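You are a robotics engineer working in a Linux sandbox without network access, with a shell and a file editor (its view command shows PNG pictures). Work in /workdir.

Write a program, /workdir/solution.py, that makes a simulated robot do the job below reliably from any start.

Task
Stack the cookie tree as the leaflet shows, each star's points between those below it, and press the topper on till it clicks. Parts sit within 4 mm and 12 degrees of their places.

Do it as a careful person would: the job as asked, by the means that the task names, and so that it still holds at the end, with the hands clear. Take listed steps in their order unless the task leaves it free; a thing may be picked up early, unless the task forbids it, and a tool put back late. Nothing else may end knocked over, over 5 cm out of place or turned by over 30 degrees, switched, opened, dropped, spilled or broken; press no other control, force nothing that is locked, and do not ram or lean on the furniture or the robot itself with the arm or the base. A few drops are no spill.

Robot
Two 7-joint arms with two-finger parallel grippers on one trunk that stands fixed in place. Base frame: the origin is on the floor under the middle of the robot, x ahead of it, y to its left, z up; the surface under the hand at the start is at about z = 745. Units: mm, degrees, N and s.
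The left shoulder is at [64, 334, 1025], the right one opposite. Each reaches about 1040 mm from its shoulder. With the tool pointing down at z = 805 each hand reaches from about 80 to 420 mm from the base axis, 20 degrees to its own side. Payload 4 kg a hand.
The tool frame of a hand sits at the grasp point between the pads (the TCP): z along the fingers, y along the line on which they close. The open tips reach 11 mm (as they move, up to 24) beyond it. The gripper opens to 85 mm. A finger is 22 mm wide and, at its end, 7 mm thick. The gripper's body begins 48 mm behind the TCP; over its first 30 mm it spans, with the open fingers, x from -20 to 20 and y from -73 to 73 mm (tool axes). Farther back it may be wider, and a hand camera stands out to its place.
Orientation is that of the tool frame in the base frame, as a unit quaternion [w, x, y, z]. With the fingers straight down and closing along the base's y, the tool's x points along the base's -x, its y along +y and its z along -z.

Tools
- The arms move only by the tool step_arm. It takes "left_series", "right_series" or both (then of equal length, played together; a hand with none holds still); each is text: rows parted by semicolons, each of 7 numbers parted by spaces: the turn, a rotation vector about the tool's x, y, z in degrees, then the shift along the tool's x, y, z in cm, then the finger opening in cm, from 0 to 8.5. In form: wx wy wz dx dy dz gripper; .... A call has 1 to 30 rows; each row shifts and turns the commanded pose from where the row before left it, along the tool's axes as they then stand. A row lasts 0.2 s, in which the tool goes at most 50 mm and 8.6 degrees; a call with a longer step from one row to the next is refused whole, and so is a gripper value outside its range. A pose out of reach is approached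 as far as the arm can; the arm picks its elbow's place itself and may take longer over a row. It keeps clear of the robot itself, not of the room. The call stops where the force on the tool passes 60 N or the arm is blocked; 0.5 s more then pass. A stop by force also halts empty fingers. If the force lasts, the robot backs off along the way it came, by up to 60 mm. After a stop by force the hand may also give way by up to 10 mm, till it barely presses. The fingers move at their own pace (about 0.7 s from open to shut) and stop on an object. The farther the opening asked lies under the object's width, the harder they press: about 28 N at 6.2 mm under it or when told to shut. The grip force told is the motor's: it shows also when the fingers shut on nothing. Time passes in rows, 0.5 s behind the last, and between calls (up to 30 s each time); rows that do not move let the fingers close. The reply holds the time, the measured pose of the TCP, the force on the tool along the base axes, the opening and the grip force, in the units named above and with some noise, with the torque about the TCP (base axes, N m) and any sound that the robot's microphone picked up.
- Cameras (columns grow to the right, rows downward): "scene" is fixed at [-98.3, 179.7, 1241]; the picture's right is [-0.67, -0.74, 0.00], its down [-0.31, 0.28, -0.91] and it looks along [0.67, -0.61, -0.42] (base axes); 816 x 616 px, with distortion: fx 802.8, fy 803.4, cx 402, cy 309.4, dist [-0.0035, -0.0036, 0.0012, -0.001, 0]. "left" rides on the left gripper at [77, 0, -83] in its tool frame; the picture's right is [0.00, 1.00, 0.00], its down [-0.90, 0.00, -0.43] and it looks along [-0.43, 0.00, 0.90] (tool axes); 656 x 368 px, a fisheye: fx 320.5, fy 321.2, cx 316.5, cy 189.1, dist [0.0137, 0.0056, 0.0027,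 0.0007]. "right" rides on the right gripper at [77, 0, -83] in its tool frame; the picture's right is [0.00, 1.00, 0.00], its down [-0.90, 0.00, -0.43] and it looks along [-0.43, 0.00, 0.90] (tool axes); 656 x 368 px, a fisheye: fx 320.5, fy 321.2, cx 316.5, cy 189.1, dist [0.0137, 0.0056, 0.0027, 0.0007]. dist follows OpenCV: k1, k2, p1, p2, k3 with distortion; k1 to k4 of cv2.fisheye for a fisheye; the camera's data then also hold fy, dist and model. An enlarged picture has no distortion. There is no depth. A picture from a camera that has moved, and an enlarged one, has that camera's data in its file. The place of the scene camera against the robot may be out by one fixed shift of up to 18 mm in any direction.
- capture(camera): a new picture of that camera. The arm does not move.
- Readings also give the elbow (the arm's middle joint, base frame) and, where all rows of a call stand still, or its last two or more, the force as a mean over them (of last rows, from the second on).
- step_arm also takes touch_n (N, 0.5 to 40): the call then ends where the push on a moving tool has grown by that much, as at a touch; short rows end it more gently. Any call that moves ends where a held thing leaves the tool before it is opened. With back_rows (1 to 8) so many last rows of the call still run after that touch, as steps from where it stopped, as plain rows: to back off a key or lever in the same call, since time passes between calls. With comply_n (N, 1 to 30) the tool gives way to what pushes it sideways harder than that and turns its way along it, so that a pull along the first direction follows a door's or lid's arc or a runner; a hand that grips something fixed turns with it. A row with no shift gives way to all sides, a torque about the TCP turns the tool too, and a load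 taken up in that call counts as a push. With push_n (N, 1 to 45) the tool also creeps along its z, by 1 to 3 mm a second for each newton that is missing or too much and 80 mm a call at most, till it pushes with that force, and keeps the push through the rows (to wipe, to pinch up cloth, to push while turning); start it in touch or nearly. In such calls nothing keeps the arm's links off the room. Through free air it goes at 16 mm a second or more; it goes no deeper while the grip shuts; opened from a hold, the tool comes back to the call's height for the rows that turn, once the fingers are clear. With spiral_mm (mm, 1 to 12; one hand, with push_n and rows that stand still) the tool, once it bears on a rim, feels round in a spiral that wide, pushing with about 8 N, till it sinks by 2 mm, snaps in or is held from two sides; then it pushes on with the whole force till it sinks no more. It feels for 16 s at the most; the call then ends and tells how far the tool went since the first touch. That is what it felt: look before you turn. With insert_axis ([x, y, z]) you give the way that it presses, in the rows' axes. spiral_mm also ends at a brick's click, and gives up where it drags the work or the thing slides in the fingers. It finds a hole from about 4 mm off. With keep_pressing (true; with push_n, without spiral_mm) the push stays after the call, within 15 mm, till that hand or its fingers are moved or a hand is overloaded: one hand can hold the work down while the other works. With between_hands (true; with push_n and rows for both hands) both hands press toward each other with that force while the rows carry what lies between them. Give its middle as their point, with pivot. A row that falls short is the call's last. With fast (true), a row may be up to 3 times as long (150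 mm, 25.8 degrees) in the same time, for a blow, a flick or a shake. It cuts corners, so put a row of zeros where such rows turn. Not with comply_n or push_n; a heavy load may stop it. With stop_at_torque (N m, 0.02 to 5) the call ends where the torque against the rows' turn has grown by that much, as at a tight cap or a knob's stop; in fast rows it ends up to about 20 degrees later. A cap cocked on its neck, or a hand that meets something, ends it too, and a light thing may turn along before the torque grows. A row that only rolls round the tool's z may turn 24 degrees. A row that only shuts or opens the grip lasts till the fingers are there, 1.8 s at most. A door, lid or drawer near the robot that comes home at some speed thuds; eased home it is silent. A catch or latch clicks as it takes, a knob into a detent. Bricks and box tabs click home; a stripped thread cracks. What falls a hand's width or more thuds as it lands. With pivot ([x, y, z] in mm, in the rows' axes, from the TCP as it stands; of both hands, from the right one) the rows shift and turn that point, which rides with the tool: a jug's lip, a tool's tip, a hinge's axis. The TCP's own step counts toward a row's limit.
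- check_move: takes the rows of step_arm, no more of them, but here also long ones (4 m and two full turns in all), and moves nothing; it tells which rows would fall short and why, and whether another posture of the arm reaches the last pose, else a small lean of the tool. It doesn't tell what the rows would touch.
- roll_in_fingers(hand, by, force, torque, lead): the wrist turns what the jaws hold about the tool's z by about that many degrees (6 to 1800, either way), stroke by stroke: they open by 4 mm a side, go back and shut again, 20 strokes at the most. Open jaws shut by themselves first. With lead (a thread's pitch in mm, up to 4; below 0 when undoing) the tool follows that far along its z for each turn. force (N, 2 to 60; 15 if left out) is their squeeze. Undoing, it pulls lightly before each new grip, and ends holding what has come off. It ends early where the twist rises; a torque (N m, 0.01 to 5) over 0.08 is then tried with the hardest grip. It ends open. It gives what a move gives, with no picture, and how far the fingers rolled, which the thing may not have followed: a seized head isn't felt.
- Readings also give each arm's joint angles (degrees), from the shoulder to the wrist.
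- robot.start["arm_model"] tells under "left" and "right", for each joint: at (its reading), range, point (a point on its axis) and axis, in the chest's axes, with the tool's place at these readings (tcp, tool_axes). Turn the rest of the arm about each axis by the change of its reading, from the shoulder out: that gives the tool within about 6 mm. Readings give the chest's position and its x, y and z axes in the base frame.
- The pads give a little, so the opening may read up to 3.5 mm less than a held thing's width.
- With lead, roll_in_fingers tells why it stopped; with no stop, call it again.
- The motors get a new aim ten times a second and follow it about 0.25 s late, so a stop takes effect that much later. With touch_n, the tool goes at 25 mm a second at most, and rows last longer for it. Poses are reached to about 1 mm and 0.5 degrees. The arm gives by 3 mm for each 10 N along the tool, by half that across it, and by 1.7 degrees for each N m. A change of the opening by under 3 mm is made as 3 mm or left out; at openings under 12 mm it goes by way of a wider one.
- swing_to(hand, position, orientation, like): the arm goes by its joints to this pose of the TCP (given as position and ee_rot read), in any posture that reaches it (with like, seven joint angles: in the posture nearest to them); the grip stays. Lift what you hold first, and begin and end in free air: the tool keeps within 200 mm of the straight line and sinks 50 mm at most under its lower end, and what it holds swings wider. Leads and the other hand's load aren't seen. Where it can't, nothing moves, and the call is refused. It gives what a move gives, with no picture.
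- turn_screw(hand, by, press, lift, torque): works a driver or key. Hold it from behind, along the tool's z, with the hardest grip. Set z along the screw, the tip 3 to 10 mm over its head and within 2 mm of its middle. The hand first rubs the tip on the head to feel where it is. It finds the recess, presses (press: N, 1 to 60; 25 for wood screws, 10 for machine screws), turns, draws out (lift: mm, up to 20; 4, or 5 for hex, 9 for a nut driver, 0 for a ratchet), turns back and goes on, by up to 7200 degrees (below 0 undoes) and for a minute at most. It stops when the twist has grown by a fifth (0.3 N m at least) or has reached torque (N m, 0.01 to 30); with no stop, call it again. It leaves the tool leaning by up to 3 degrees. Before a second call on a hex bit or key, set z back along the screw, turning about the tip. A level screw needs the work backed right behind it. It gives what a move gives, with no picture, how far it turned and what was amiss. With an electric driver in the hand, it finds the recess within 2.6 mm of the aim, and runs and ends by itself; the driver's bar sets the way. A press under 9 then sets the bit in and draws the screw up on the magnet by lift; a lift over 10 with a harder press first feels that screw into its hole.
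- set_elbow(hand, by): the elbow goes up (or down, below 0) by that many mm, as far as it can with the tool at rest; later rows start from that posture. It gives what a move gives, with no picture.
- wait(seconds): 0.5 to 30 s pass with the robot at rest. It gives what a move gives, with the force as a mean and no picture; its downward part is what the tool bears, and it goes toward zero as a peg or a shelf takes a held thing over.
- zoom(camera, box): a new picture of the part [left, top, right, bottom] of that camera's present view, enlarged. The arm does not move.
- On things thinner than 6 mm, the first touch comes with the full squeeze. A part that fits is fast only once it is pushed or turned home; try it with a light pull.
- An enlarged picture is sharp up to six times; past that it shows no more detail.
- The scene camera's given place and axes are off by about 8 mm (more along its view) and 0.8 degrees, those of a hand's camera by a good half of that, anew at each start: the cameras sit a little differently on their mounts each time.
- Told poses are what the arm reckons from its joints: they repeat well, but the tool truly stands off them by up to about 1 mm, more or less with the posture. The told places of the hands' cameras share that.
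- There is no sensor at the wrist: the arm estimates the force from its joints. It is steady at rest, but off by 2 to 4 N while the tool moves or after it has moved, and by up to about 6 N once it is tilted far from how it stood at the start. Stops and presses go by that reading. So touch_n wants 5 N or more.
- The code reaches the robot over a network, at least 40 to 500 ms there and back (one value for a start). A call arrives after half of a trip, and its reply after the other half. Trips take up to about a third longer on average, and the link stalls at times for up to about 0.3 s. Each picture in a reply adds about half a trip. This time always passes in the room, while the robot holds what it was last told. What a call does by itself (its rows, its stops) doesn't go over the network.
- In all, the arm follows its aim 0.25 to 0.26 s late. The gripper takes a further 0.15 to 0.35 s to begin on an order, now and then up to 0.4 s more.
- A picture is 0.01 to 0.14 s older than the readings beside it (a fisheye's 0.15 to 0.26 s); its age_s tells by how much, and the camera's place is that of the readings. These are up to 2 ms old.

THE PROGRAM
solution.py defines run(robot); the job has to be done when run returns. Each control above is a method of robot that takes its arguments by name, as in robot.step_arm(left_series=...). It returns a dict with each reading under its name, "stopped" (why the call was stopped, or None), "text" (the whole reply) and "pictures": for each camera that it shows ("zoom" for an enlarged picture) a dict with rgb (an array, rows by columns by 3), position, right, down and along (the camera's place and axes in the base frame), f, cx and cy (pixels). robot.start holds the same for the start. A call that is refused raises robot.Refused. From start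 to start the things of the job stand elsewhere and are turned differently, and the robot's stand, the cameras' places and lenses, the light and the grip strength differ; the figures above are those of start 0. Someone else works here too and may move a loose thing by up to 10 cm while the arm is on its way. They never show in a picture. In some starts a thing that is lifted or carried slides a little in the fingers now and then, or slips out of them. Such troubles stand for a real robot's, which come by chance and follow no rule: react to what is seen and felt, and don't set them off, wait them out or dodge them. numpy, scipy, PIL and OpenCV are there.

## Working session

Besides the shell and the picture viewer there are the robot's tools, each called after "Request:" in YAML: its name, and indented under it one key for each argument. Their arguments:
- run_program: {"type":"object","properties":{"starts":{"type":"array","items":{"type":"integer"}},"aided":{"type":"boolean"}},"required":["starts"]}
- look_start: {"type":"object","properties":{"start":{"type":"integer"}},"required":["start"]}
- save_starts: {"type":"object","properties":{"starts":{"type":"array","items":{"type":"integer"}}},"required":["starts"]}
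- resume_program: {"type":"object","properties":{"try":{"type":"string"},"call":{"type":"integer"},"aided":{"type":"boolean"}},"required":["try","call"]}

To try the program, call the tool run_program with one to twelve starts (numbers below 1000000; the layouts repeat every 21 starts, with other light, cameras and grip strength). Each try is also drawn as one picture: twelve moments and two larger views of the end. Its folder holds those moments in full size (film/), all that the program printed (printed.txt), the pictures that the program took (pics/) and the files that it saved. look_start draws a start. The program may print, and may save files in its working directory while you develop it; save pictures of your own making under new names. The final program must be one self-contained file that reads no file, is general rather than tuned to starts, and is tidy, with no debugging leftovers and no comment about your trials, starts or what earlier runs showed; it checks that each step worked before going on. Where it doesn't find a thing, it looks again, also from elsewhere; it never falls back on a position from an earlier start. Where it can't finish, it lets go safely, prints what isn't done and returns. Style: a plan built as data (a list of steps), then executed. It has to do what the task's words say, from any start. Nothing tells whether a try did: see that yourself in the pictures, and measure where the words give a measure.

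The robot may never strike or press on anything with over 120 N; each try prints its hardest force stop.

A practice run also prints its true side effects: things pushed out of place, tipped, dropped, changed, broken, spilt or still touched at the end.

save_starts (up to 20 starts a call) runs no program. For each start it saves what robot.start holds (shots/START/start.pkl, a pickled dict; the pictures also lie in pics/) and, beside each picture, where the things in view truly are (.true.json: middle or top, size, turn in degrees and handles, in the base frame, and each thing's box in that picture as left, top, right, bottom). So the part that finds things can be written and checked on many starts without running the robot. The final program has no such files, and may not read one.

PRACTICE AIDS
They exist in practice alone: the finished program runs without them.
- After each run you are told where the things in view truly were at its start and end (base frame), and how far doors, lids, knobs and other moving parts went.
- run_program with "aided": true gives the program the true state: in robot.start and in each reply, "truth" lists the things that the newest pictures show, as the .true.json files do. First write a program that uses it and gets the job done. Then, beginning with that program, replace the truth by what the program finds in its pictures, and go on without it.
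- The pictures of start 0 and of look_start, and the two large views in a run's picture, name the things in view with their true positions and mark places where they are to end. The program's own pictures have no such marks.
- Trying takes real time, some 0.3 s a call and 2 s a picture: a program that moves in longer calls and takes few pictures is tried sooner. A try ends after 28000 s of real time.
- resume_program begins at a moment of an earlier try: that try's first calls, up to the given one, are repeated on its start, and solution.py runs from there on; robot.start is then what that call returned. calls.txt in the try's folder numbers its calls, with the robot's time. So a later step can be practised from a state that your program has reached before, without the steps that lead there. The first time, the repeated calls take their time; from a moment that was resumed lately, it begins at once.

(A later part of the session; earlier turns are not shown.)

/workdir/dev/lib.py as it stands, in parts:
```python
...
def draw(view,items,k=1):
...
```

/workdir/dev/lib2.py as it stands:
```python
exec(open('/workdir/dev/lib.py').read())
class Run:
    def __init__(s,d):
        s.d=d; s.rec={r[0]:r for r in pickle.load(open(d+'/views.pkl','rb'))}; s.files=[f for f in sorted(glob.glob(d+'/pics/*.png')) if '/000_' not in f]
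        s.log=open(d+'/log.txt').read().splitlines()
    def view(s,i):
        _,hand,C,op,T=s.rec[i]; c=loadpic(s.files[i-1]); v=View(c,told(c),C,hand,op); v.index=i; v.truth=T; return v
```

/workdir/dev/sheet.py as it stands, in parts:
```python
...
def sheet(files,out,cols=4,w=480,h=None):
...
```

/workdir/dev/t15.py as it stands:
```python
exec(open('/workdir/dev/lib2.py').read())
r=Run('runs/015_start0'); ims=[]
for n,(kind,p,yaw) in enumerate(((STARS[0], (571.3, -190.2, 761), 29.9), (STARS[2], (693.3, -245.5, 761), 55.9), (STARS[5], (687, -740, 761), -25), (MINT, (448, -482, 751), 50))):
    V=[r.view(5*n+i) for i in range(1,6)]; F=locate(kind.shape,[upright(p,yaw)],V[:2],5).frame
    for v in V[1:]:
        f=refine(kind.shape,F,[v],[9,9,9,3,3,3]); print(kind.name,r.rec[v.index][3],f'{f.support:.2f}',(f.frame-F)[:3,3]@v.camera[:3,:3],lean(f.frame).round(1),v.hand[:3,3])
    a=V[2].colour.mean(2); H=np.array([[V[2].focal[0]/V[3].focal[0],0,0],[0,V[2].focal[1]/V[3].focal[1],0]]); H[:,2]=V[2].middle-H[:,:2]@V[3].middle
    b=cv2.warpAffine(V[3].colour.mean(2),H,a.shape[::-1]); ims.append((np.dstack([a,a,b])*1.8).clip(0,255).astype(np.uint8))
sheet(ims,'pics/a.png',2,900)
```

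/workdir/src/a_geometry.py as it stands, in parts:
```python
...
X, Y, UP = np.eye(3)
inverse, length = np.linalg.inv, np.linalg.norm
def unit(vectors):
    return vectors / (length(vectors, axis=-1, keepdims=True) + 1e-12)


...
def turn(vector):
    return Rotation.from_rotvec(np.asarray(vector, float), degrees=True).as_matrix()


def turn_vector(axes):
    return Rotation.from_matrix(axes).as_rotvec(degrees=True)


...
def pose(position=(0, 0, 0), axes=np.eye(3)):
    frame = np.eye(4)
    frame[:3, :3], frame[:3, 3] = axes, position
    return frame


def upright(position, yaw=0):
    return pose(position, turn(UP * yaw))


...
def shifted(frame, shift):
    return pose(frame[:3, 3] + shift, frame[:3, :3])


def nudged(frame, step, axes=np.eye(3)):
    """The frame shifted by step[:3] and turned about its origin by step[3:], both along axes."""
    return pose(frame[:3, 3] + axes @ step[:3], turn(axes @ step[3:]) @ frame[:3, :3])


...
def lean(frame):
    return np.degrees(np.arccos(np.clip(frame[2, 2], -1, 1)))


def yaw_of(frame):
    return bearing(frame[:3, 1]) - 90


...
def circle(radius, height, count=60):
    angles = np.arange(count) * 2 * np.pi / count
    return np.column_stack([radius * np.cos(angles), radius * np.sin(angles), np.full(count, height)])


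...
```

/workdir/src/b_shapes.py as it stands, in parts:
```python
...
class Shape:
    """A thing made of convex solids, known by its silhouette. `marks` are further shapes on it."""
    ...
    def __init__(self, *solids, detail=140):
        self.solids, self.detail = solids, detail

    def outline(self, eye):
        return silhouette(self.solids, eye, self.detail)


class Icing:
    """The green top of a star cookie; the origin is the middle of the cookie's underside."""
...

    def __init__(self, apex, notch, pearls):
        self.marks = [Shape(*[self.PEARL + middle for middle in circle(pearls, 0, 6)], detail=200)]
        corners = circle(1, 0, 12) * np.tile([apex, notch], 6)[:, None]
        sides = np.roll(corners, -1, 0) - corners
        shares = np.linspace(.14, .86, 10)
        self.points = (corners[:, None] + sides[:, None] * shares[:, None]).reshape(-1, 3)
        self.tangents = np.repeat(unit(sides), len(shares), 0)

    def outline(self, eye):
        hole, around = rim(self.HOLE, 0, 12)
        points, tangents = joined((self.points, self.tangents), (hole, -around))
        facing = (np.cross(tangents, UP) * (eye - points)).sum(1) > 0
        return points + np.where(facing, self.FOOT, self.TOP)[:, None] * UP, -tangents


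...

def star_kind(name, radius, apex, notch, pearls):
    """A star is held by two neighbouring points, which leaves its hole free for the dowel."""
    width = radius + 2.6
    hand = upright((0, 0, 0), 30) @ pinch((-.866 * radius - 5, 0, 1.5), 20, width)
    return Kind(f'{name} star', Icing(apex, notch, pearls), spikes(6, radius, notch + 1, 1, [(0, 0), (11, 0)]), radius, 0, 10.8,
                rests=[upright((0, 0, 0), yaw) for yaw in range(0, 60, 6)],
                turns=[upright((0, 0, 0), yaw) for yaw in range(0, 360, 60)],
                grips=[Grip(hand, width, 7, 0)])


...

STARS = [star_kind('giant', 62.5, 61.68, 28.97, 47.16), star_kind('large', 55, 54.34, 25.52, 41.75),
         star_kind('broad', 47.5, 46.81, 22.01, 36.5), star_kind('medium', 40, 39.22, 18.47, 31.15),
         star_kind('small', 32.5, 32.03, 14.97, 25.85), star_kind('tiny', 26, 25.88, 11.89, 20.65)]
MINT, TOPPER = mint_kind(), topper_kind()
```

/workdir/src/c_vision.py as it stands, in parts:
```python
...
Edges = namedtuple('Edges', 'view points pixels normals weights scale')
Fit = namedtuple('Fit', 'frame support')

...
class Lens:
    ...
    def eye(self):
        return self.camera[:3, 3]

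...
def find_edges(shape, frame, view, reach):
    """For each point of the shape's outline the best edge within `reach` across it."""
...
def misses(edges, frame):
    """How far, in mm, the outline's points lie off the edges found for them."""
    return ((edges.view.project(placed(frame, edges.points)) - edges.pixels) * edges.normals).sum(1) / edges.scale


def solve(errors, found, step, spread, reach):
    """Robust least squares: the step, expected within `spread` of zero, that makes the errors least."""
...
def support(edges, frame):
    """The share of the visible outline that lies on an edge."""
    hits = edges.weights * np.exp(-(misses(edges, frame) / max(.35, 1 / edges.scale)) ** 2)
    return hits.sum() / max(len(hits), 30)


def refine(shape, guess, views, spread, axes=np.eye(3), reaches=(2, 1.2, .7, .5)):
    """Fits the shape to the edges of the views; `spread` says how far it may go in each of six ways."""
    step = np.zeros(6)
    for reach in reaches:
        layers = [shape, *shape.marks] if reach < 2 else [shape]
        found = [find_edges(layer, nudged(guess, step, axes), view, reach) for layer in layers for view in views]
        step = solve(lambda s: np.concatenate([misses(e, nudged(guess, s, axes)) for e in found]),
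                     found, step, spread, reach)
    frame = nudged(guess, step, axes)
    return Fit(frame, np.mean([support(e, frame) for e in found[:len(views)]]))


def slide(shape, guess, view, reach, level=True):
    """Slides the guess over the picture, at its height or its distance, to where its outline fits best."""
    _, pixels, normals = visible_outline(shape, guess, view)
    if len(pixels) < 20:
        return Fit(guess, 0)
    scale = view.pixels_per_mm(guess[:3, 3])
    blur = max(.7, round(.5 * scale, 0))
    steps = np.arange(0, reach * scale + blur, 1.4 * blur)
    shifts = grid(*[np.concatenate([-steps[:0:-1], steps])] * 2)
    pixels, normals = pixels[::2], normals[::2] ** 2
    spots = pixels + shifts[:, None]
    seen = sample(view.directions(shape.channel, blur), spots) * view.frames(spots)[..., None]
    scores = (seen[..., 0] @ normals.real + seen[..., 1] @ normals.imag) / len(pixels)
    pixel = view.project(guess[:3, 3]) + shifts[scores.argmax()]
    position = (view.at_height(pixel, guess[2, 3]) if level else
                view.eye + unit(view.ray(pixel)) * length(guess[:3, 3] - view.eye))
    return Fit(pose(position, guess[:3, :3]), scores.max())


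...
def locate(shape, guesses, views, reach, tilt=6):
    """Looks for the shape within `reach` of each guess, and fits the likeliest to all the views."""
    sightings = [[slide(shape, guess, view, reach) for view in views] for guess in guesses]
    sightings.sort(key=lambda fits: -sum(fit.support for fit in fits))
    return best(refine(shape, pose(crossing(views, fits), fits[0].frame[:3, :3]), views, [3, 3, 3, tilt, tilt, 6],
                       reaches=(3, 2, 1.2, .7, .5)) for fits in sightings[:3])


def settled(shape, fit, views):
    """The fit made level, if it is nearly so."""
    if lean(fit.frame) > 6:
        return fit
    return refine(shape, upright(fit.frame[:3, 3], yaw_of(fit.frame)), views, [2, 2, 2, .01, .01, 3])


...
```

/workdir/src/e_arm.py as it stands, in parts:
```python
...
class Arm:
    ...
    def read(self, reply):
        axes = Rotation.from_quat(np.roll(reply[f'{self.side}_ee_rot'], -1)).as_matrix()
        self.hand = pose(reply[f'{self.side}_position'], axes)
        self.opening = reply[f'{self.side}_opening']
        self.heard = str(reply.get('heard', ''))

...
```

View /workdir/start0/pics/000_scene.png

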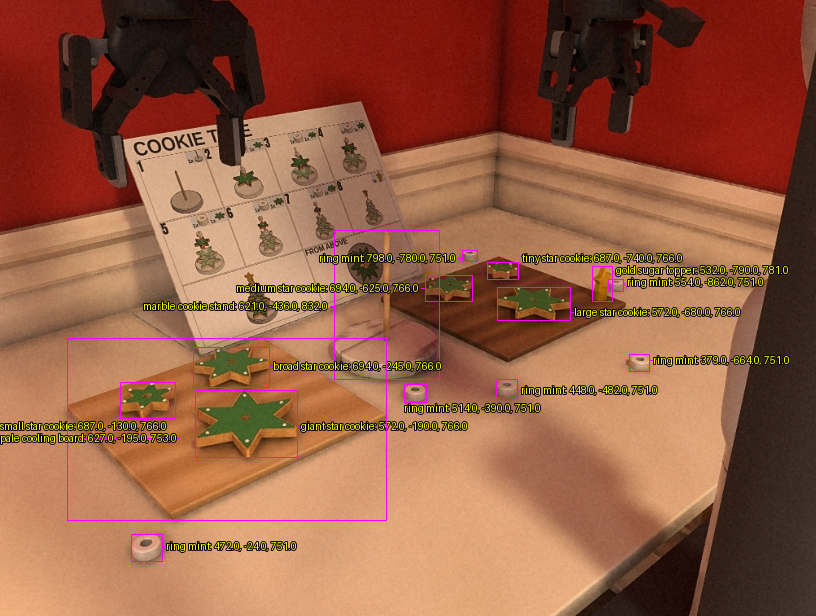

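```bash
cd /workdir && grep -v '   \. ' runs/014_start0/log.txt | grep -v locate | cut -c1-215 | sed -n 22,85p
```

```text
[ 176.4 c91] inspect [ 514.3 -388.3  753. ] ('mint', '[ 512.8 -390.4  751.2] y1.6 l0.0') | ring mint [514.0, -390.0, 751.0] y92.0 t0
[ 184.0 c95] inspect [ 620.8 -176.2  753. ] None None
[ 192.3 c99] inspect [ 796.4 -781.2  753. ] ('mint', '[ 797.1 -781.9  750.3] y0.5 l0.0') | ring mint [798.0, -780.0, 751.0] y-16.0 t0
[ 192.3 c99] ===== stack part 1, the giant star (real 385)
[ 192.3 c99] grasps giant star 4 ('[ 571.7 -190.2  760.8] y89.9 l0.0', 'hand', '[ 599.  -237.6  782.4] y-240.1 l160.0', 'cost', 0)
[ 206.4 c103] follow_up [47] 0.93 [ 571.4 -190.2  760.9] y89.9 l0.0 moved [-0.3 -0.   0.2] | giant sta [572.0, -190.0, 766.0] y-90.0 t0
[ 211.7 c106] follow_up [47, 48] 0.81 [ 571.3 -190.2  760.9] y89.9 l0.0 moved [-0.1  0.  -0.1] | giant sta [572.0, -190.0, 766.0] y-90.0 t0
[ 216.5 c110] hold 49 0.79 change [-1.1 -0.1  1.6] [ 0.2 -0.8  0.6] vs plan [-1.6 -0.4  1.9] world [ 570.  -188.3  780.2] y89.4 l0.8 | giant sta [572.0, -190.0, 787.0] y-90.0 t0
[ 223.4 c115] dowel [ 620.6 -435.2  918.2] hand [ 593.6 -487.8 1002.7] y63.0 l160.7 | marble co [621.0, -436.0, 832.0] y2.0 t0
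[ 225.2 c117] hold 52 0.79 change [-0.4  0.1  0.9] [ 0.   0.3 -0.1] vs plan [-2.  -0.3  2.8] world [ 620.7 -433.5  937.9] y32.5 l0.3 | giant sta [620.0, -436.0, 945.0] y-147.0 t1
[ 228.4 c120] hold 53 0.79 change [ 0.  -0.   0.1] [-0.1  0.  -0. ] vs plan [-2.  -0.3  2.9] world [ 621.  -434.9  904.4] y32.6 l0.3 | giant sta [620.0, -437.0, 911.0] y-147.0 t1
[ 231.5 c122] hold 54 0.75 change [ 0.1  0.  -0. ] [-0.2  0.1 -0. ] vs plan [-1.9 -0.3  2.9] world [ 620.6 -434.5  858.2] y32.7 l0.2 | giant sta [620.0, -437.0, 865.0] y-147.0 t0
[ 234.7 c124] hold 55 0.64 change [ 0.1 -0.  -0.1] [ 0.  -0.1 -0. ] vs plan [-1.8 -0.3  2.8] world [ 621.3 -434.9  813.2] y32.2 l0.1 | giant sta [621.0, -437.0, 820.0] y-148.0 t1
[ 237.8 c126] hold 56 0.83 change [ 0.  0. -0.] [ 0.1  0.1 -0. ] vs plan [-1.8 -0.3  2.8] world [ 621.2 -435.   767.5] y32.2 l0.1 | giant sta [621.0, -437.0, 774.0] y-148.0 t1
[ 241.1 c129] SEATED giant star 57 0.91 [-0.4 -1.6  0.3] dyaw -0.2 | giant sta [621.0, -437.0, 772.0] y-148.0 t0
[ 241.1 c129] ===== stack part 2, the mint (real 500)
[ 241.1 c129] grasps mint 886 ('[472.8 -25.3 753.4] y-239.9 l0.0', 'hand', '[476.8 -32.3 774.2] y-239.9 l142.0', 'cost', 0.0)
[ 252.1 c133] follow_up [58] 0.91 [471.4 -23.8 750.6] y-240.7 l0.0 moved [-1.4  1.6 -2.8] | ring mint [472.0, -24.0, 751.0] y108.0 t0
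[ 257.4 c136] follow_up [58, 59] 0.80 [471.7 -24.2 751.1] y-240.8 l0.0 moved [ 0.2 -0.4  0.5] | ring mint [472.0, -24.0, 751.0] y108.0 t0
[ 262.5 c140] hold 60 0.90 change [-0.5  1.1  1.2] [-0.1  0.   0.1] vs plan [0.4 0.2 1.8] world [470.4 -22.9 771.1] y-240.8 l0.0 | ring mint [471.0, -23.0, 771.0] y107.0 t0
[ 270.8 c145] dowel [ 620.3 -436.1  919.2] hand [ 613.2 -440.2 1006.7] y32.4 l141.9 | marble co [621.0, -436.0, 832.0] y2.0 t0
[ 272.4 c147] hold 63 0.92 change [-0.2 -0.   0.4] [0. 0. 0.] vs plan [0.1 0.1 2.3] world [ 620.7 -436.   945.8] y32.5 l0.1 | ring mint [620.0, -437.0, 946.0] y20.0 t0
[ 275.7 c150] hold 64 0.91 change [-0.1 -0.   0.1] [-0.1 -0.   0.1] vs plan [0.  0.1 2.4] world [ 620.8 -435.6  911.3] y32.0 l0.1 | ring mint [620.0, -437.0, 912.0] y20.0 t0
[ 278.6 c152] hold 65 0.82 change [-0.  -0.   0.1] [0.  0.1 0. ] vs plan [0.  0.1 2.4] world [ 621.2 -436.1  869.4] y31.9 l0.0 | ring mint [620.0, -437.0, 870.0] y20.0 t0
[ 281.6 c154] hold 66 0.84 change [-0.   0.1  0. ] [ 0.1  0.1 -0. ] vs plan [-0.   0.2  2.5] world [ 621.1 -435.8  826.5] y32.4 l0.1 | ring mint [620.0, -437.0, 827.0] y20.0 t0
[ 284.4 c156] hold 67 0.83 change [ 0. -0. -0.] [-0.  -0.1  0. ] vs plan [-0.   0.2  2.4] world [ 620.9 -435.7  784.1] y32.4 l0.1 | ring mint [620.0, -437.0, 785.0] y20.0 t0
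[ 287.8 c159] SEATED mint 68 0.88 [ 0.2 -0.1 -0.4] dyaw -0.0 | ring mint [620.0, -437.0, 784.0] y19.0 t0
[ 287.8 c159] ===== stack part 3, the large star (real 609)
[ 287.8 c159] grasps large star 3 ('[ 571.3 -679.9  760.8] y-17.1 l0.0', 'hand', '[ 523.7 -690.8  784.1] y12.9 l160.0', 'cost', 0)
[ 296.0 c163] follow_up [69] 0.92 [ 571.8 -680.   760.5] y-17.0 l0.0 moved [ 0.5 -0.1 -0.4] | large sta [572.0, -680.0, 766.0] y-77.0 t0
[ 301.3 c166] follow_up [69, 70] 0.76 [ 571.3 -680.1  761. ] y-17.0 l0.0 moved [-0.5 -0.1  0.6] | large sta [572.0, -680.0, 766.0] y-77.0 t0
[ 306.3 c170] hold 71 0.80 change [-2.  -0.4  2. ] [ 0.2 -1.5 -0.1] vs plan [-1.4  0.2  2.3] world [ 573.5 -679.5  779.5] y-16.9 l1.3 | large sta [572.0, -680.0, 786.0] y-77.0 t1
[ 313.5 c175] dowel [ 620.6 -436.2  918.3] hand [ 577.8 -463.3 1005.2] y32.2 l161.0 | marble co [621.0, -436.0, 832.0] y2.0 t0
[ 315.3 c177] hold 74 0.74 change [0.  0.1 0.5] [-0.4  0.5 -0.2] vs plan [-1.3  0.3  2.8] world [ 621.4 -436.5  938.1] y2.5 l0.6 | large sta [620.0, -438.0, 945.0] y-58.0 t1
[ 318.5 c180] hold 75 0.75 change [-0.1 -0.   0.2] [0.2 0.1 0.1] vs plan [-1.5  0.2  3. ] world [ 621.6 -435.8  904.2] y2.0 l0.0 | large sta [620.0, -437.0, 911.0] y-58.0 t1
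[ 322.0 c182] hold 76 0.72 change [-0.1  0.  -0.5] [-0.  -0.7 -0. ] vs plan [-1.6  0.2  2.5] world [ 621.3 -435.7  848.1] y2.2 l0.8 | large sta [620.0, -437.0, 855.0] y-58.0 t0
[ 325.6 c184] hold 77 0.75 change [-0.3 -0.  -0.5] [ 0.  -0.7  0.1] vs plan [-1.9  0.2  1.9] world [ 621.3 -435.8  791.1] y2.4 l0.7 | large sta [620.0, -437.0, 798.0] y-58.0 t0
[ 328.7 c187] SEATED large star 78 0.87 [-1.  -1.   0.2] dyaw 0.7 | ring mint [620.0, -437.0, 784.0] y19.0 t0
[ 328.7 c187] ===== stack part 4, the mint (real 713)
[ 328.7 c187] grasps mint 670 ('[ 378.  -663.7  751.2] y41.4 l0.0', 'hand', '[ 372. -669.  772.] y41.4 l142.0', 'cost', 0.0)
[ 338.5 c191] follow_up [79] 0.93 [ 378.7 -663.   750.8] y41.8 l0.0 moved [ 0.7  0.7 -0.3] | ring mint [379.0, -664.0, 751.0] y99.0 t0
[ 343.8 c194] follow_up [79, 80] 0.92 [ 378.6 -663.   751. ] y43.0 l0.0 moved [-0.1 -0.   0.1] | ring mint [379.0, -664.0, 751.0] y99.0 t0
[ 348.8 c198] hold 81 0.92 change [ 0.  -0.3  0.7] [-0.1  0.3  0.1] vs plan [-0.1  0.2  0.7] world [ 378.6 -662.3  771.1] y42.9 l0.3 | ring mint [378.0, -664.0, 771.0] y99.0 t0
[ 356.3 c203] dowel [ 619.8 -436.4  919.1] hand [ 617.  -444.  1005.7] y63.3 l141.7 | marble co [620.0, -436.0, 832.0] y2.0 t0
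[ 357.9 c205] hold 84 0.95 change [-0.2  0.   0.2] [ 0.1 -0.4 -0.1] vs plan [-0.3  0.2  0.9] world [ 619.7 -435.2  945.6] y63.0 l0.4 | ring mint [620.0, -437.0, 946.0] y119.0 t0
[ 361.3 c208] hold 85 0.96 change [ 0.  0. -0.] [ 0.  -0.1 -0. ] vs plan [-0.3  0.2  0.9] world [ 620.1 -435.4  911.4] y63.0 l0.4 | ring mint [620.0, -437.0, 912.0] y119.0 t0
[ 364.6 c210] hold 86 0.86 change [ 0. -0. -0.] [-0.   0.1 -0. ] vs plan [-0.2  0.2  0.8] world [ 619.8 -435.6  859.6] y63.0 l0.1 | ring mint [620.0, -437.0, 860.0] y120.0 t0
[ 367.9 c212] hold 87 0.84 change [ 0.  -0.  -0.1] [-0. -0.  0.] vs plan [-0.2  0.2  0.7] world [ 619.9 -435.8  807.5] y63.1 l0.1 | ring mint [620.0, -437.0, 808.0] y120.0 t0
[ 371.0 c215] SEATED mint 88 0.88 [-0.3  0.4 -0.3] dyaw 0.2 | ring mint [620.0, -437.0, 807.0] y118.0 t0
[ 371.0 c215] ===== stack part 5, the broad star (real 821)
[ 371.0 c215] grasps broad star 3 ('[ 693.5 -245.5  760.2] y56.0 l0.0', 'hand', '[ 690.5 -288.3  784.8] y86.0 l160.0', 'cost', 0)
[ 378.9 c219] follow_up [89] 0.96 [ 693.3 -245.3  760.6] y55.9 l0.0 moved [-0.2  0.2  0.4] | broad sta [694.0, -245.0, 766.0] y-64.0 t0
[ 384.2 c222] follow_up [89, 90] 0.93 [ 693.2 -245.6  760.8] y55.9 l0.0 moved [-0.1 -0.3  0.3] | broad sta [694.0, -245.0, 766.0] y-64.0 t0
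[ 389.3 c226] hold 91 0.87 change [-2.4 -0.3  2.6] [ 0.1 -1.   0.7] vs plan [-2.  -0.2  2.9] world [ 693.4 -242.6  779.4] y55.2 l1.1 | broad sta [694.0, -245.0, 786.0] y-65.0 t0
[ 396.1 c231] dowel [ 619.9 -436.3  919. ] hand [ 599.4 -476.8 1006.5] y63.6 l161.0 | marble co [620.0, -436.0, 832.0] y2.0 t0
[ 397.9 c233] hold 94 0.81 change [-0.1  0.   0.4] [ 0.1  0.4 -0.1] vs plan [-2.1 -0.2  3.2] world [ 619.6 -435.7  938.6] y33.1 l0.2 | broad sta [619.0, -438.0, 946.0] y-87.0 t1
[ 401.0 c236] hold 95 0.84 change [-3.5 -0.2 -6.9] [  0.1 -11.    0.3] vs plan [-5.6 -0.4 -3.7] world [ 620.9 -434.9  913.5] y33.3 l10.9 | broad sta [619.0, -438.0, 921.0] y-87.0 t10
[ 401.0 c236] TROUBLE the broad star caught on the dowel pic 95 last fit (0.84, '[ 620.9 -434.9  913.4] y33.3 l10.9')
[ 423.3 c251] stand 0.53 [ 619.4 -438.2  919.1] y0.0 l0.0
[ 423.3 c251] leaflet 0.78 [ 782.  -455.6  747. ] y2.4 l29.1
[ 423.3 c251] boards [(0.55, '[ 625.9 -677.2  749.7] y89.7 l0.0'), (0.53, '[ 626.9 -197.7  749.8] y89.7 l0.0')]
[ 431.9 c255] inspect [ 671.3 -306.8  772. ] ('broad star', '[ 675.5 -309.5  755.3] y17.6 l0.0') | broad sta [676.0, -309.0, 760.0] y18.0 t0
[ 438.7 c259] inspect [ 626.7 -412.9  772. ] None None
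[ 444.1 c263] inspect [ 640.5 -456.3  772. ] None None
```

```bash
cd /workdir && python3 dev/t15.py; cat dev/t14.py | head -30
```

```text
giant star 80.3 0.74 [-0.    0.09  0.18] 0.1 [ 544.55 -237.05  782.6 ]
giant star 67.3 0.75 [-0.06  0.11  0.2 ] 0.1 [ 544.5  -237.    782.63]
giant star 63.2 0.72 [0.04 2.24 4.18] 1.6 [ 544.39 -237.04  782.89]
giant star 80.0 0.76 [0.17 0.55 1.09] 0.1 [ 544.07 -237.27  782.75]
broad star 65.1 0.76 [0.05 0.18 0.39] 0.1 [ 690.14 -288.17  785.25]
broad star 52.1 0.77 [-0.07  0.24  0.61] 0.1 [ 690.24 -288.19  785.39]
broad star 48.7 0.78 [0.02 1.52 3.96] 0.6 [ 690.23 -288.27  785.68]
broad star 65.7 0.76 [0.07 0.43 0.93] 0.0 [ 690.24 -288.27  785.67]
tiny star 43.7 0.67 [ 0.15 -1.02 -3.41] 0.2 [ 657.93 -742.87  791.03]
tiny star 30.7 0.71 [ 0.3  -0.77 -2.74] 0.1 [ 657.95 -742.75  790.93]
tiny star 27.9 0.65 [-0.17  0.19  0.75] 1.2 [ 658.07 -742.73  791.14]
tiny star 43.7 0.67 [-0.11 -1.   -3.2 ] 0.2 [ 658.08 -742.73  791.14]
mint 40.3 0.95 [-0.18  0.15  1.  ] 0.5 [ 443.41 -487.56  770.66]
mint 27.6 0.97 [-0.08  0.13  0.73] 0.0 [ 443.31 -487.59  770.55]
mint 25.1 0.97 [0.21 0.23 0.95] 0.1 [ 443.3  -487.62  770.65]
mint 40.0 0.95 [0.14 0.16 0.88] 0.5 [ 443.29 -487.73  770.63]
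__name__='x'
exec(open('/workdir/dev/t13.py').read())
for c in sets(sys.argv[1:]):
    sh=c['kind'].shape; F=refine(sh,c['F'],c['pair'],[2,2,2,2,2,2]).frame
    H=inverse(shifted(c['pair'][1].hand,-UP*6))@F
    for v,g in [(c['pair'][1],F)]+c['holds']:
        f=refine(sh,g,[v],[9,9,9,3,3,3]).frame; y=f[:3,:3].T@v.hand[:3,1]; s=np.zeros(8)
        E=[find_edges(l,f,v,.7) for l in (sh,sh.marks[0])]
        def fr(x): return nudged(f,x[:6])@pose(axes=np.eye(3)+x[6]/100*np.outer(y,y))
        for it in range(3):
            s=least_squares(lambda x:np.concatenate([misses(e._replace(points=e.points*(1+x[7]/100*(i==0)*np.array([1,1,0]))),fr(x))*e.weights for i,e in enumerate(E)]+[x*.01]),s,loss='soft_l1',f_scale=.05).x
            E=[find_edges(l,fr(s),v,.5) for l in (sh,sh.marks[0])]
        g2=nudged(f,s[:6]); op=c['run'].rec[v.index][3]
        print(c['kind'].name,v.index,'op',op,round((op/(c['kind'].radius+2.6)-1)*100,1),'squash,icing',s[6:],'off',(g2-v.hand@H)[:3,3]@v.camera[:3,:3],'lean',lean(g2).round(1))
```

```bash
cd /workdir && cat > dev/t16.py <<'E'
exec(open('/workdir/dev/lib2.py').read())
from scipy.optimize import least_squares
r=Run('runs/015_start0'); kind=STARS[5]
V=[r.view(i) for i in (11,12)]
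F=locate(kind.shape,[upright((687,-740,761),-25)],V,5); print(F.support,F.frame[:3,3])
F=F.frame
ims=[draw(v,[(kind.shape,F),(kind.shape.marks[0],F,(0,0,255))],2) for v in V]
sheet(ims,'pics/a.png',2,950)
E
python3 dev/t16.py; grep -n 'op ' runs/014_start0/log.txt | awk '/c10[7-9]|c11[0-9]|c12[0-9]/' | cut -c1-170
```

```text
0.7099030427164811 [ 686.19 -740.15  760.86]
122:[ 213.2 c107]    . step_arm 3 {'touch_n': 6} [598.6, -238.1, 782.2] F [-0.3, 0.6, 0.5] op 80.0 0.0 q [1, 55, 1, 73, -20, 64, -49]  
123:[ 215.0 c108]    . step_arm 1  [598.7, -238.3, 782.6] F [-0.4, 0.6, 0.7] op 63.5 16.0 q [1, 55, 1, 73, -20, 64, -49]  
124:[ 216.5 c109]    . step_arm 4  [598.7, -238.3, 803.0] F [0.6, 0.2, -1.0] op 63.5 15.5 q [1, 53, 2, 73, -20, 66, -50]  
126:[ 221.4 c112]    . step_arm 19  [567.7, -474.0, 1003.0] F [0.7, 0.6, -1.2] op 63.5 16.0 q [-17, 31, 17, 76, -29, 77, -78]  
127:[ 223.4 c114]    . step_arm 6  [620.8, -501.3, 1002.7] F [1.2, 0.5, -2.8] op 63.5 15.5 q [-19, 40, 17, 61, -30, 84, -80]  
130:[ 225.2 c116]    . step_arm 4  [594.4, -484.5, 962.3] F [1.3, -1.2, -1.9] op 63.5 15.8 q [-18, 37, 16, 74, -30, 74, -76]  
132:[ 226.8 c118]    . step_arm 3  [594.3, -486.4, 945.5] F [0.9, -0.1, -0.6] op 63.5 15.8 q [-18, 38, 16, 75, -31, 72, -75]  
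133:[ 228.4 c119]    . step_arm 5 {'touch_n': 6} [594.6, -486.0, 928.3] F [1.2, 0.5, -0.4] op 63.5 15.8 q [-18, 39, 16, 77, -31, 70, -74]  
135:[ 231.5 c121]    . step_arm 11 {'touch_n': 6} [594.3, -485.9, 882.4] F [0.3, 0.3, -0.3] op 63.5 15.9 q [-19, 42, 15, 81, -33, 64, -70]  
137:[ 234.7 c123]    . step_arm 11 {'touch_n': 6} [594.8, -485.8, 836.8] F [2.0, 0.5, -0.3] op 63.5 15.6 q [-19, 45, 14, 83, -35, 58, -68]  
139:[ 237.8 c125]    . step_arm 11 {'touch_n': 6} [594.5, -485.7, 791.4] F [0.9, 1.2, -0.9] op 63.5 15.8 q [-20, 49, 12, 85, -37, 53, -64]  
141:[ 239.4 c127]    . step_arm 1  [594.6, -485.7, 791.8] F [0.8, 1.0, -0.4] op 80.9 0.1 q [-20, 49, 12, 85, -37, 53, -64]  
142:[ 241.1 c128]    . step_arm 5  [591.3, -493.2, 827.7] F [1.0, -0.5, -0.9] op 80.9 0.1 q [-20, 46, 14, 84, -36, 57, -66]  
```

View /workdir/pics/a.png

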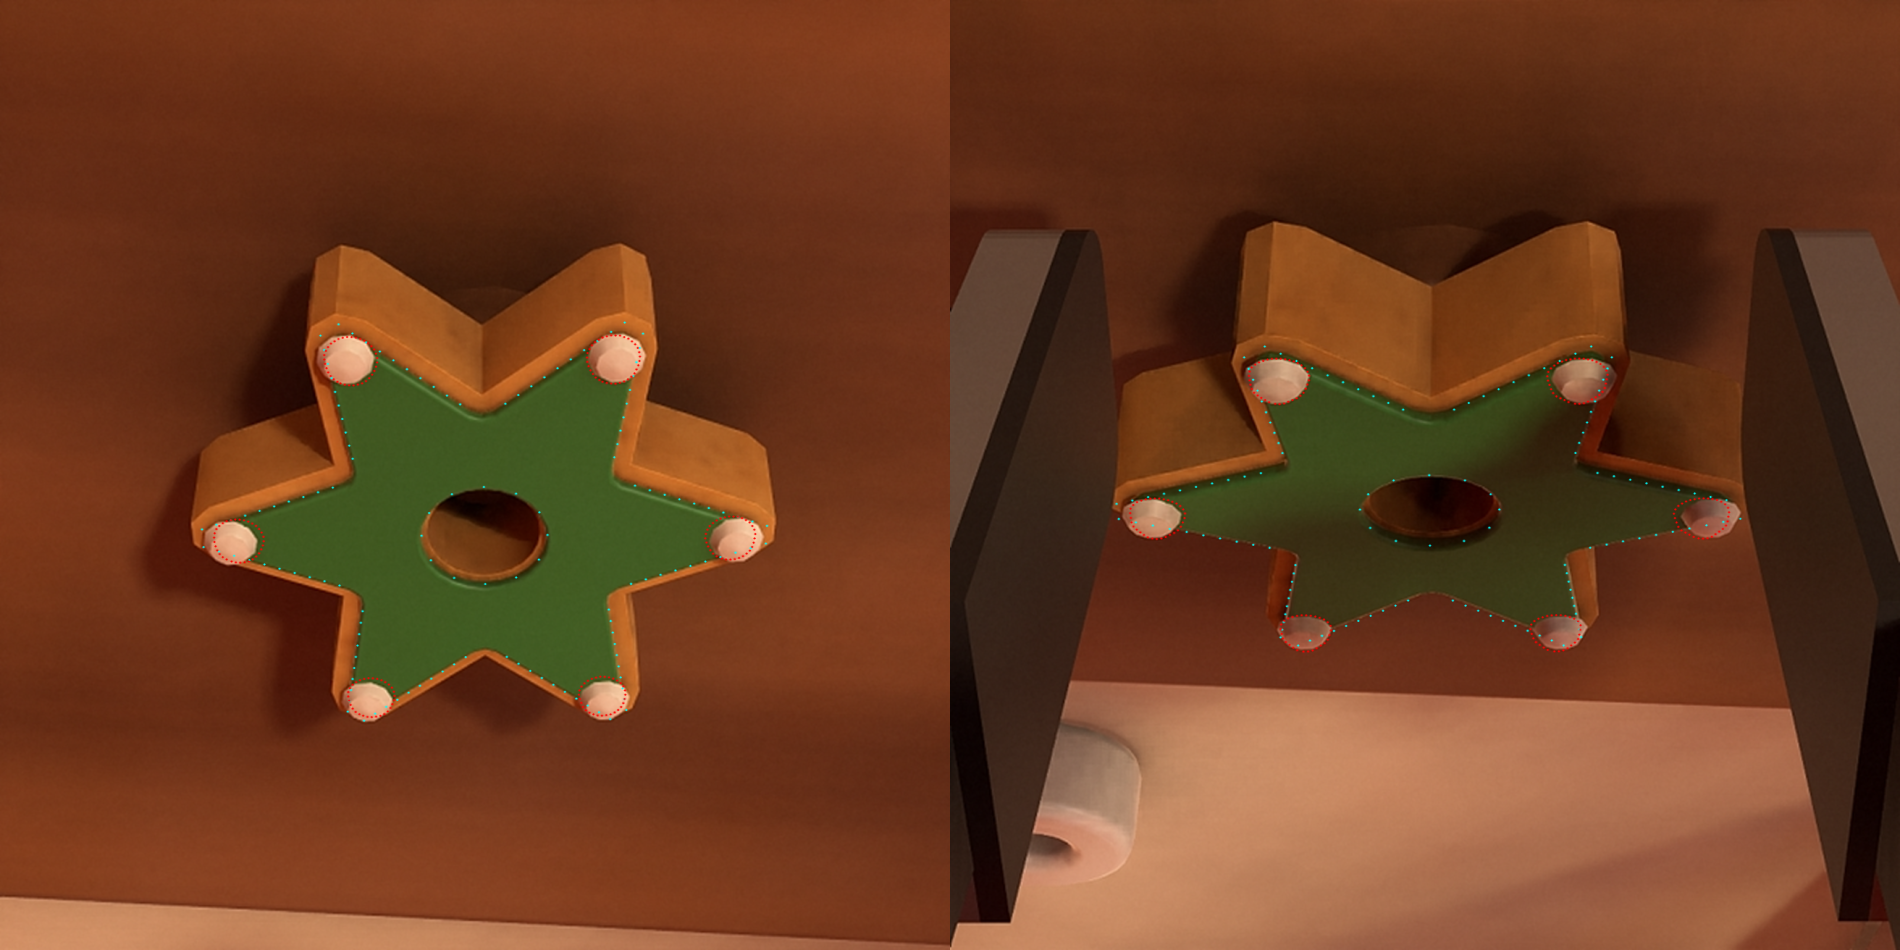

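```bash
cd /workdir && python3 - <<'E'
import re
s=open('src/b_shapes.py').read()
old=s[s.index("    def __init__(self, apex, notch, pearls):"):s.index("    def outline(self, eye):\n        hole, around")]
new='''    def __init__(self, apex, notch, pearls):
        middles = circle(pearls, 0, 6)
        self.marks = [Shape(*[self.PEARL + middle for middle in middles], detail=200)]
        corners = circle(1, 0, 12) * np.tile([apex, notch], 6)[:, None]
        sides = np.roll(corners, -1, 0) - corners
        shares = np.linspace(.1, .9, 12)
        points = (corners[:, None] + sides[:, None] * shares[:, None]).reshape(-1, 3)
        clear = (length(points[:, None] - middles, axis=2).min(1) > 3.8) & (length(points, axis=1) < apex - 5)
        self.points, self.tangents = points[clear], np.repeat(unit(sides), len(shares), 0)[clear]

'''
s=s.replace(old,new); open('src/b_shapes.py','w').write(s)
E
cat > dev/t17.py <<'E'
exec(open('/workdir/dev/lib2.py').read())
from scipy.optimize import least_squares
import re
def fitpar(kind,V,F,par,fixz=False):
    x=np.zeros(9)
    for it in range(3):
        sh=Icing(*(par+x[6:])); f=nudged(F,x[:6])
        E=[(i,find_edges(l,f,v,.8)) for i,l in enumerate((sh,sh.marks[0])) for v in V]
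        base=par+x[6:]
        def warp(i,e,p):
            q=e.points.copy()
            if i==1:
                a=np.round(np.arctan2(q[:,1],q[:,0])/(np.pi/3))*np.pi/3; q[:,0]+=np.cos(a)*(p[2]-base[2]); q[:,1]+=np.sin(a)*(p[2]-base[2])
            else:
                a=np.arctan2(q[:,1],q[:,0]); k=np.round(a/(np.pi/3))*np.pi/3; sg=np.sign(a-k)
                A=np.column_stack([np.cos(k),np.sin(k)]); N=np.column_stack([np.cos(k+sg*np.pi/6),np.sin(k+sg*np.pi/6)])
                t=length(q[:,:2]-A*base[0],axis=1)/length(A*base[0]-N*base[1],axis=1); m=length(q[:,:2],axis=1)>6
                q[m,:2]=((1-t)[:,None]*A*p[0]+t[:,None]*N*p[1])[m]
            return e._replace(points=q)
        x=least_squares(lambda x:np.concatenate([misses(warp(i,e,par+x[6:]),nudged(F,x[:6]))*e.weights for i,e in E]+[x*.01,x[3:5]*3,[30*fixz*(F[2,3]+x[2]-761)]]),x,loss='soft_l1',f_scale=.05).x
    return nudged(F,x[:6])[2,3].round(1),par+x[6:]
P={'giant':(61.68,28.97,47.16),'large':(54.34,25.52,41.75),'broad':(46.81,22.01,36.5),'medium':(39.22,18.47,31.15),'small':(32.03,14.97,25.85),'tiny':(25.88,11.89,21.1)}
jobs=[]
for d in ('runs/014_start0','runs/014_start9'):
    r=Run(d); last=None
    for l in r.log:
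        m=re.search(r'locate Icing \[(\d+), (\d+)\]',l)
        if m: last=m
        m=re.search(r"inspect .*\('(\w+) star', '\[(.*?)\] y(\S+)",l)
        if m and abs(float(m[2].split()[2])-761)<3.5: jobs.append((m[1],'insp',[r.view(int(last[1])),r.view(int(last[2]))],upright([float(x) for x in m[2].split()],float(m[3]))))
        m=re.search(r"follow_up \[(\d+), (\d+)\] \S+ \[(.*?)\] y(\S+).*\| (\w+) st",l)
        if m and m[5] in P and abs(float(m[3].split()[2])-761)<2: jobs.append((m[5],'pick',[r.view(int(m[1])),r.view(int(m[2]))],upright([float(x) for x in m[3].split()],float(m[4]))))
r=Run('runs/015_start0')
for n,(k,p,yaw) in enumerate((('giant',(571.3,-190.2,761),29.9),('broad',(693.3,-245.5,761),55.9),('tiny',(686.2,-740.1,761),-25))): jobs.append((k,'pick',[r.view(5*n+1),r.view(5*n+2)],upright(p,yaw)))
for k,t,V,F in sorted(jobs,key=lambda j:-P[j[0]][0]):
    F=refine(Icing(*P[k]),F,V,[2,2,2,.1,.1,3]).frame
    print(k,t,fitpar(k,V,F,np.array(P[k])),fitpar(k,V,F,np.array(P[k]),True)[1])
E
python3 dev/t17.py
```

```text
giant insp (np.float64(760.8), array([61.66, 28.96, 47.17])) [61.61 28.94 47.13]
giant pick (np.float64(761.0), array([61.77, 29.05, 47.05])) [61.8  29.07 47.06]
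giant insp (np.float64(761.7), array([61.34, 28.83, 47.03])) [61.47 28.88 47.11]
giant pick (np.float64(761.3), array([61.71, 29.  , 47.01])) [61.85 29.05 47.06]
giant pick (np.float64(760.5), array([61.71, 29.02, 47.14])) [61.61 28.98 47.08]
large insp (np.float64(760.6), array([54.44, 25.56, 41.92])) [54.29 25.51 41.83]
large pick (np.float64(760.9), array([54.68, 25.64, 41.72])) [54.62 25.61 41.68]
large insp (np.float64(760.5), array([54.12, 25.45, 41.87])) [54.02 25.41 41.79]
broad insp (np.float64(760.3), array([46.97, 22.07, 36.6 ])) [46.91 22.04 36.52]
broad pick (np.float64(761.0), array([46.74, 21.95, 36.36])) [46.77 21.96 36.38]
broad insp (np.float64(761.3), array([46.7 , 21.93, 36.5 ])) [46.77 21.97 36.56]
broad pick (np.float64(761.0), array([46.83, 21.97, 36.38])) [46.85 21.99 36.38]
medium insp (np.float64(762.2), array([39.  , 18.32, 30.95])) [39.06 18.35 30.99]
medium insp (np.float64(761.6), array([39.3 , 18.53, 31.15])) [39.37 18.59 31.21]
small insp (np.float64(760.4), array([32.01, 15.02, 25.93])) [31.96 15.01 25.89]
small insp (np.float64(760.0), array([31.9 , 15.02, 25.94])) [31.86 14.98 25.87]
tiny insp (np.float64(757.8), array([25.64, 12.07, 21.49])) [25.63 12.07 21.45]
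tiny insp (np.float64(761.7), array([25.58, 11.98, 21.18])) [25.62 12.03 21.24]
tiny pick (np.float64(760.7), array([25.7 , 12.09, 21.27])) [25.6  12.06 21.23]
```

```bash
cd /workdir && python3 - <<'E'
s=open('src/b_shapes.py').read()
s=s.replace('''def star_kind(name, radius, apex, notch, pearls):
    """A star is held by two neighbouring points, which leaves its hole free for the dowel."""
    width = radius + 2.6
''','''def star_kind(name, radius):
    """A star is held by two neighbouring points, which leaves its hole free for the dowel."""
    apex, notch, pearls, width = .989 * radius - .13, .466 * radius - .1, .7085 * radius + 2.82, radius + 2.6
''')
a=s.index("STARS = ["); b=s.index("MINT, TOPPER =")
s=s[:a]+'''STARS = [star_kind(name, radius) for name, radius in
         (('giant', 62.5), ('large', 55), ('broad', 47.5), ('medium', 40), ('small', 32.5), ('tiny', 26))]
'''+s[b:]
open('src/b_shapes.py','w').write(s)
s=open('src/c_vision.py').read()
s=s.replace("Fit = namedtuple('Fit', 'frame support')","Fit = namedtuple('Fit', 'frame support stretch', defaults=[(0, 0)])")
a=s.index("def refine("); b=s.index("def slide(")
s=s[:a]+'''def refine(shape, guess, views, spread, axes=np.eye(3), reaches=(2, 1.2, .7, .5), stretch=(0, 0)):
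    """Fits the shape to the edges of the views; `spread` says how far it may shift and turn along the axes.

    The shape is larger by stretch[0] per cent, and along the second axis by stretch[1] more, as a cookie
    gives in the grip. With two further numbers in `spread` that is fitted too.
    """
    def moved(step):
        frame, (size, width) = nudged(guess, step[:6], axes), np.add(stretch, step[6:] if len(step) > 6 else 0)
        return frame, pose(frame[:3, 3], axes * (1 + (size + width * Y) / 100) @ axes.T @ frame[:3, :3]), (size, width)

    def errors(step):
        drawn = moved(step)[1]
        return np.concatenate([misses(edges, drawn) for edges in found])

    step = np.zeros(len(spread))
    for reach in reaches:
        layers = [shape, *shape.marks] if reach < 2 else [shape]
        found = [find_edges(layer, moved(step)[1], view, reach) for layer in layers for view in views]
        step = solve(errors, found, step, spread, reach)
    frame, drawn, stretch = moved(step)
    return Fit(frame, np.mean([support(edges, drawn) for edges in found[:len(views)]]), stretch)


'''+s[b:]
open('src/c_vision.py','w').write(s)
E
cat > dev/t18.py <<'E'
exec(open('/workdir/dev/lib2.py').read())
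r=Run('runs/015_start0'); ims=[]
for n,(kind,p,yaw) in enumerate(((STARS[0], (571.3, -190.2, 761), 29.9), (STARS[2], (693.3, -245.5, 761), 55.9), (STARS[5], (687, -740, 761), -25), (MINT, (448, -482, 751), 50))):
    V=[r.view(5*n+i) for i in range(1,6)]; F=locate(kind.shape,[upright(p,yaw)],V[:2],5); F=settled(kind.shape,F,V[:2]).frame
    for v in V[1:]:
        g=refine(kind.shape,F,[v],[2,2,.01,.01,.01,3,1,3],turn(UP*yaw_of(v.hand)))
        f=refine(kind.shape,g.frame,[v],[9,9,9,3,3,3],v.hand[:3,:3],stretch=g.stretch)
        op=r.rec[v.index][3]
        print(kind.name,op,round((op/kind.grips[0].width-1)*100,1),f'{g.support:.2f}',np.array(g.stretch),(g.frame-F)[:3,3]@turn(UP*yaw_of(v.hand)),'free',(f.frame-g.frame)[:3,3]@turn(UP*yaw_of(v.hand)),lean(f.frame).round(1),F[2,3].round(1))
E
python3 dev/t18.py
cat > dev/t19.py <<'E'
exec(open('/workdir/dev/lib2.py').read())
import re
for d in sys.argv[1:]:
    r=Run(d)
    for l in r.log:
        m=re.search(r'=====.*the (\w+)( star)? \(',l)
        if m: kind=[k for k in STARS+[MINT,TOPPER] if m[1] in k.name]; kind=kind and kind[0]; st=None
        m=re.search(r'follow_up \[(\d+), (\d+)\] \S+ \[(.*?)\] y(\S+)',l)
        if m:
            V=[r.view(int(m[1])),r.view(int(m[2]))]; F=refine(kind.shape,upright([float(x) for x in m[3].split()],float(m[4])),V,[2,2,2,.01,.01,2]).frame; st=None
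        m=re.search(r'hold (\d+) .*world \[(.*?)\] y(\S+) l(\S+)',l)
        if m and float(m[4])<3:
            v=r.view(int(m[1])); G=upright([float(x) for x in m[2].split()],float(m[3])); A=turn(UP*yaw_of(v.hand))
            if st is None:
                H=inverse(shifted(V[1].hand,-UP*5.7))@F; G=v.hand@H
                g=refine(kind.shape,G,[v],[2,2,.01,.01,.01,3,1,3],A); st=g.stretch; H=inverse(v.hand)@g.frame
                print(kind.name,'op',r.rec[v.index][3],np.array(st),(g.frame-G)[:3,3]@A)
            f=refine(kind.shape,v.hand@H,[v],[3,3,3,3,3,3],v.hand[:3,:3],stretch=st)
            print('    ',v.index,f'{f.support:.2f}',(f.frame-v.hand@H)[:3,3]@A,turn_vector(f.frame[:3,:3]@(v.hand@H)[:3,:3].T)@A)
E
python3 dev/t19.py runs/014_start0 runs/014_start9
```

```text
giant star 80.3 23.3 0.77 [-0.27  0.28] [ 0.04 -0.01 -0.  ] free [ 0.01 -0.   -0.01] 0.0 760.6
giant star 67.3 3.4 0.77 [-0.24  0.25] [ 0.06 -0.07 -0.  ] free [ 0.02 -0.01 -0.01] 0.0 760.6
giant star 63.2 -2.9 0.60 [ 1.79 -3.97] [ 0.44 -0.1   0.  ] free [ 1.39  0.15 -0.41] 0.7 760.6
giant star 80.0 22.9 0.77 [-0.11 -0.44] [ 0.23  0.17 -0.  ] free [ 0.02 -0.01 -0.  ] 0.1 760.6
broad star 65.1 29.9 0.77 [-0.43  0.48] [ 0.21  0.04 -0.  ] free [ 0.04 -0.   -0.02] 0.0 760.9
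broad star 52.1 4.0 0.78 [-0.49  0.39] [ 0.17 -0.08 -0.  ] free [ 0.07  0.   -0.04] 0.0 760.9
broad star 48.7 -2.8 0.77 [-0.41 -2.04] [ 0.36  0.05 -0.  ] free [ 0.13 -0.01 -0.06] 0.1 760.9
broad star 65.7 31.1 0.77 [-0.47  0.2 ] [ 0.34  0.06 -0.  ] free [ 0.05 -0.   -0.02] 0.0 760.9
tiny star 43.7 52.8 0.72 [-0.26  0.29] [ 0.05  0.12 -0.  ] free [ 0.03 -0.03 -0.02] 0.2 760.7
tiny star 30.7 7.3 0.73 [-0.2   0.23] [ 0.2   0.27 -0.  ] free [ 0.06 -0.03 -0.04] 0.2 760.7
tiny star 27.9 -2.4 0.70 [ 0.11 -2.71] [-0.02 -0.12  0.  ] free [ 0.23 -0.06 -0.12] 0.4 760.7
tiny star 43.7 52.8 0.72 [-0.12 -0.08] [-0.09 -0.15 -0.  ] free [ 0.06 -0.03 -0.03] 0.2 760.7
mint 40.3 61.2 0.94 [-0.82  0.16] [ 0.12 -0.17 -0.  ] free [-0.08  0.    0.01] 0.4 750.9
mint 27.6 10.4 0.97 [-0.49  0.18] [ 0.11 -0.08 -0.  ] free [ 0.11 -0.   -0.04] 0.0 750.9
mint 25.1 0.4 0.97 [-0.37 -0.02] [ 0.32  0.22 -0.  ] free [ 0.14 -0.01 -0.05] 0.1 750.9
mint 40.0 60.0 0.94 [-0.68  0.2 ] [ 0.2   0.14 -0.  ] free [-0.05  0.    0.  ] 0.4 750.9
giant star op 63.5 [-0.18 -2.4 ] [ 0.12  0.81 -0.  ]
     49 0.74 [ 0.03 -0.02 -0.  ] [-0.13 -0.04 -0.06]
     52 0.73 [ 0.1  -0.03 -0.38] [-0.13  0.31 -0.07]
     53 0.74 [ 0.12 -0.03 -0.45] [-0.09  0.38 -0.05]
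     54 0.68 [ 0.17 -0.03 -0.51] [-0.07  0.41 -0.08]
     55 0.59 [ 0.14 -0.07 -0.48] [-0.16  0.38 -0.11]
     56 0.70 [ 0.09 -0.06 -0.54] [-0.17  0.46 -0.09]
mint op 24.8 [-1.23 -2.  ] [-0.2   1.12 -0.  ]
     60 0.90 [ 0.5  -0.01 -0.18] [ 0.11 -0.17 -0.06]
     63 0.91 [ 0.62 -0.06 -0.27] [ 0.03  0.03 -0.01]
     64 0.91 [ 0.65 -0.06 -0.26] [ 0.07  0.06 -0.02]
     65 0.83 [ 0.69 -0.04 -0.29] [0.   0.15 0.03]
     66 0.83 [ 0.54 -0.   -0.23] [-0.05  0.28 -0.04]
     67 0.82 [ 0.74 -0.02 -0.29] [0.   0.11 0.01]
large star op 56.4 [-1.4 -2.6] [-2.47  0.78 -0.  ]
     71 0.69 [ 0.29 -0.05 -0.13] [-0.38  0.03 -0.12]
     74 0.69 [ 0.06 -0.07 -0.38] [-0.37  0.52 -0.08]
     75 0.71 [ 0.11 -0.06 -0.45] [-0.39  0.56 -0.1 ]
     76 0.58 [ 0.17 -0.1   0.1 ] [-0.54 -0.12 -0.14]
     77 0.64 [ 0.24 -0.08  0.66] [-0.48 -0.8  -0.13]
mint op 24.8 [-0.02 -0.03] [1.83 0.7  0.  ]
     81 0.92 [-0.09 -0.    0.03] [-0.26  0.1   0.1 ]
     84 0.95 [0.04 0.02 0.09] [-0.47 -0.25  0.07]
     85 0.95 [-0.18  0.05  0.17] [-0.52 -0.25  0.01]
     86 0.86 [-0.25  0.04  0.18] [-0.53 -0.13  0.02]
     87 0.85 [-0.26  0.03  0.19] [-0.51 -0.18  0.11]
broad star op 48.7 [-0.32 -2.67] [ 0.1   0.18 -0.  ]
     91 0.74 [ 0.21  0.04 -0.09] [ 0.19 -0.08  0.04]
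     94 0.74 [ 0.23  0.08 -0.33] [0.2  0.22 0.07]
giant star op 63.6 [-0.85 -2.76] [-0.51 -0.21 -0.  ]
     49 0.75 [ 0.11 -0.02 -0.05] [-0.11 -0.01 -0.04]
     52 0.66 [ 0.02 -0.01 -0.38] [0.05 0.41 0.03]
```

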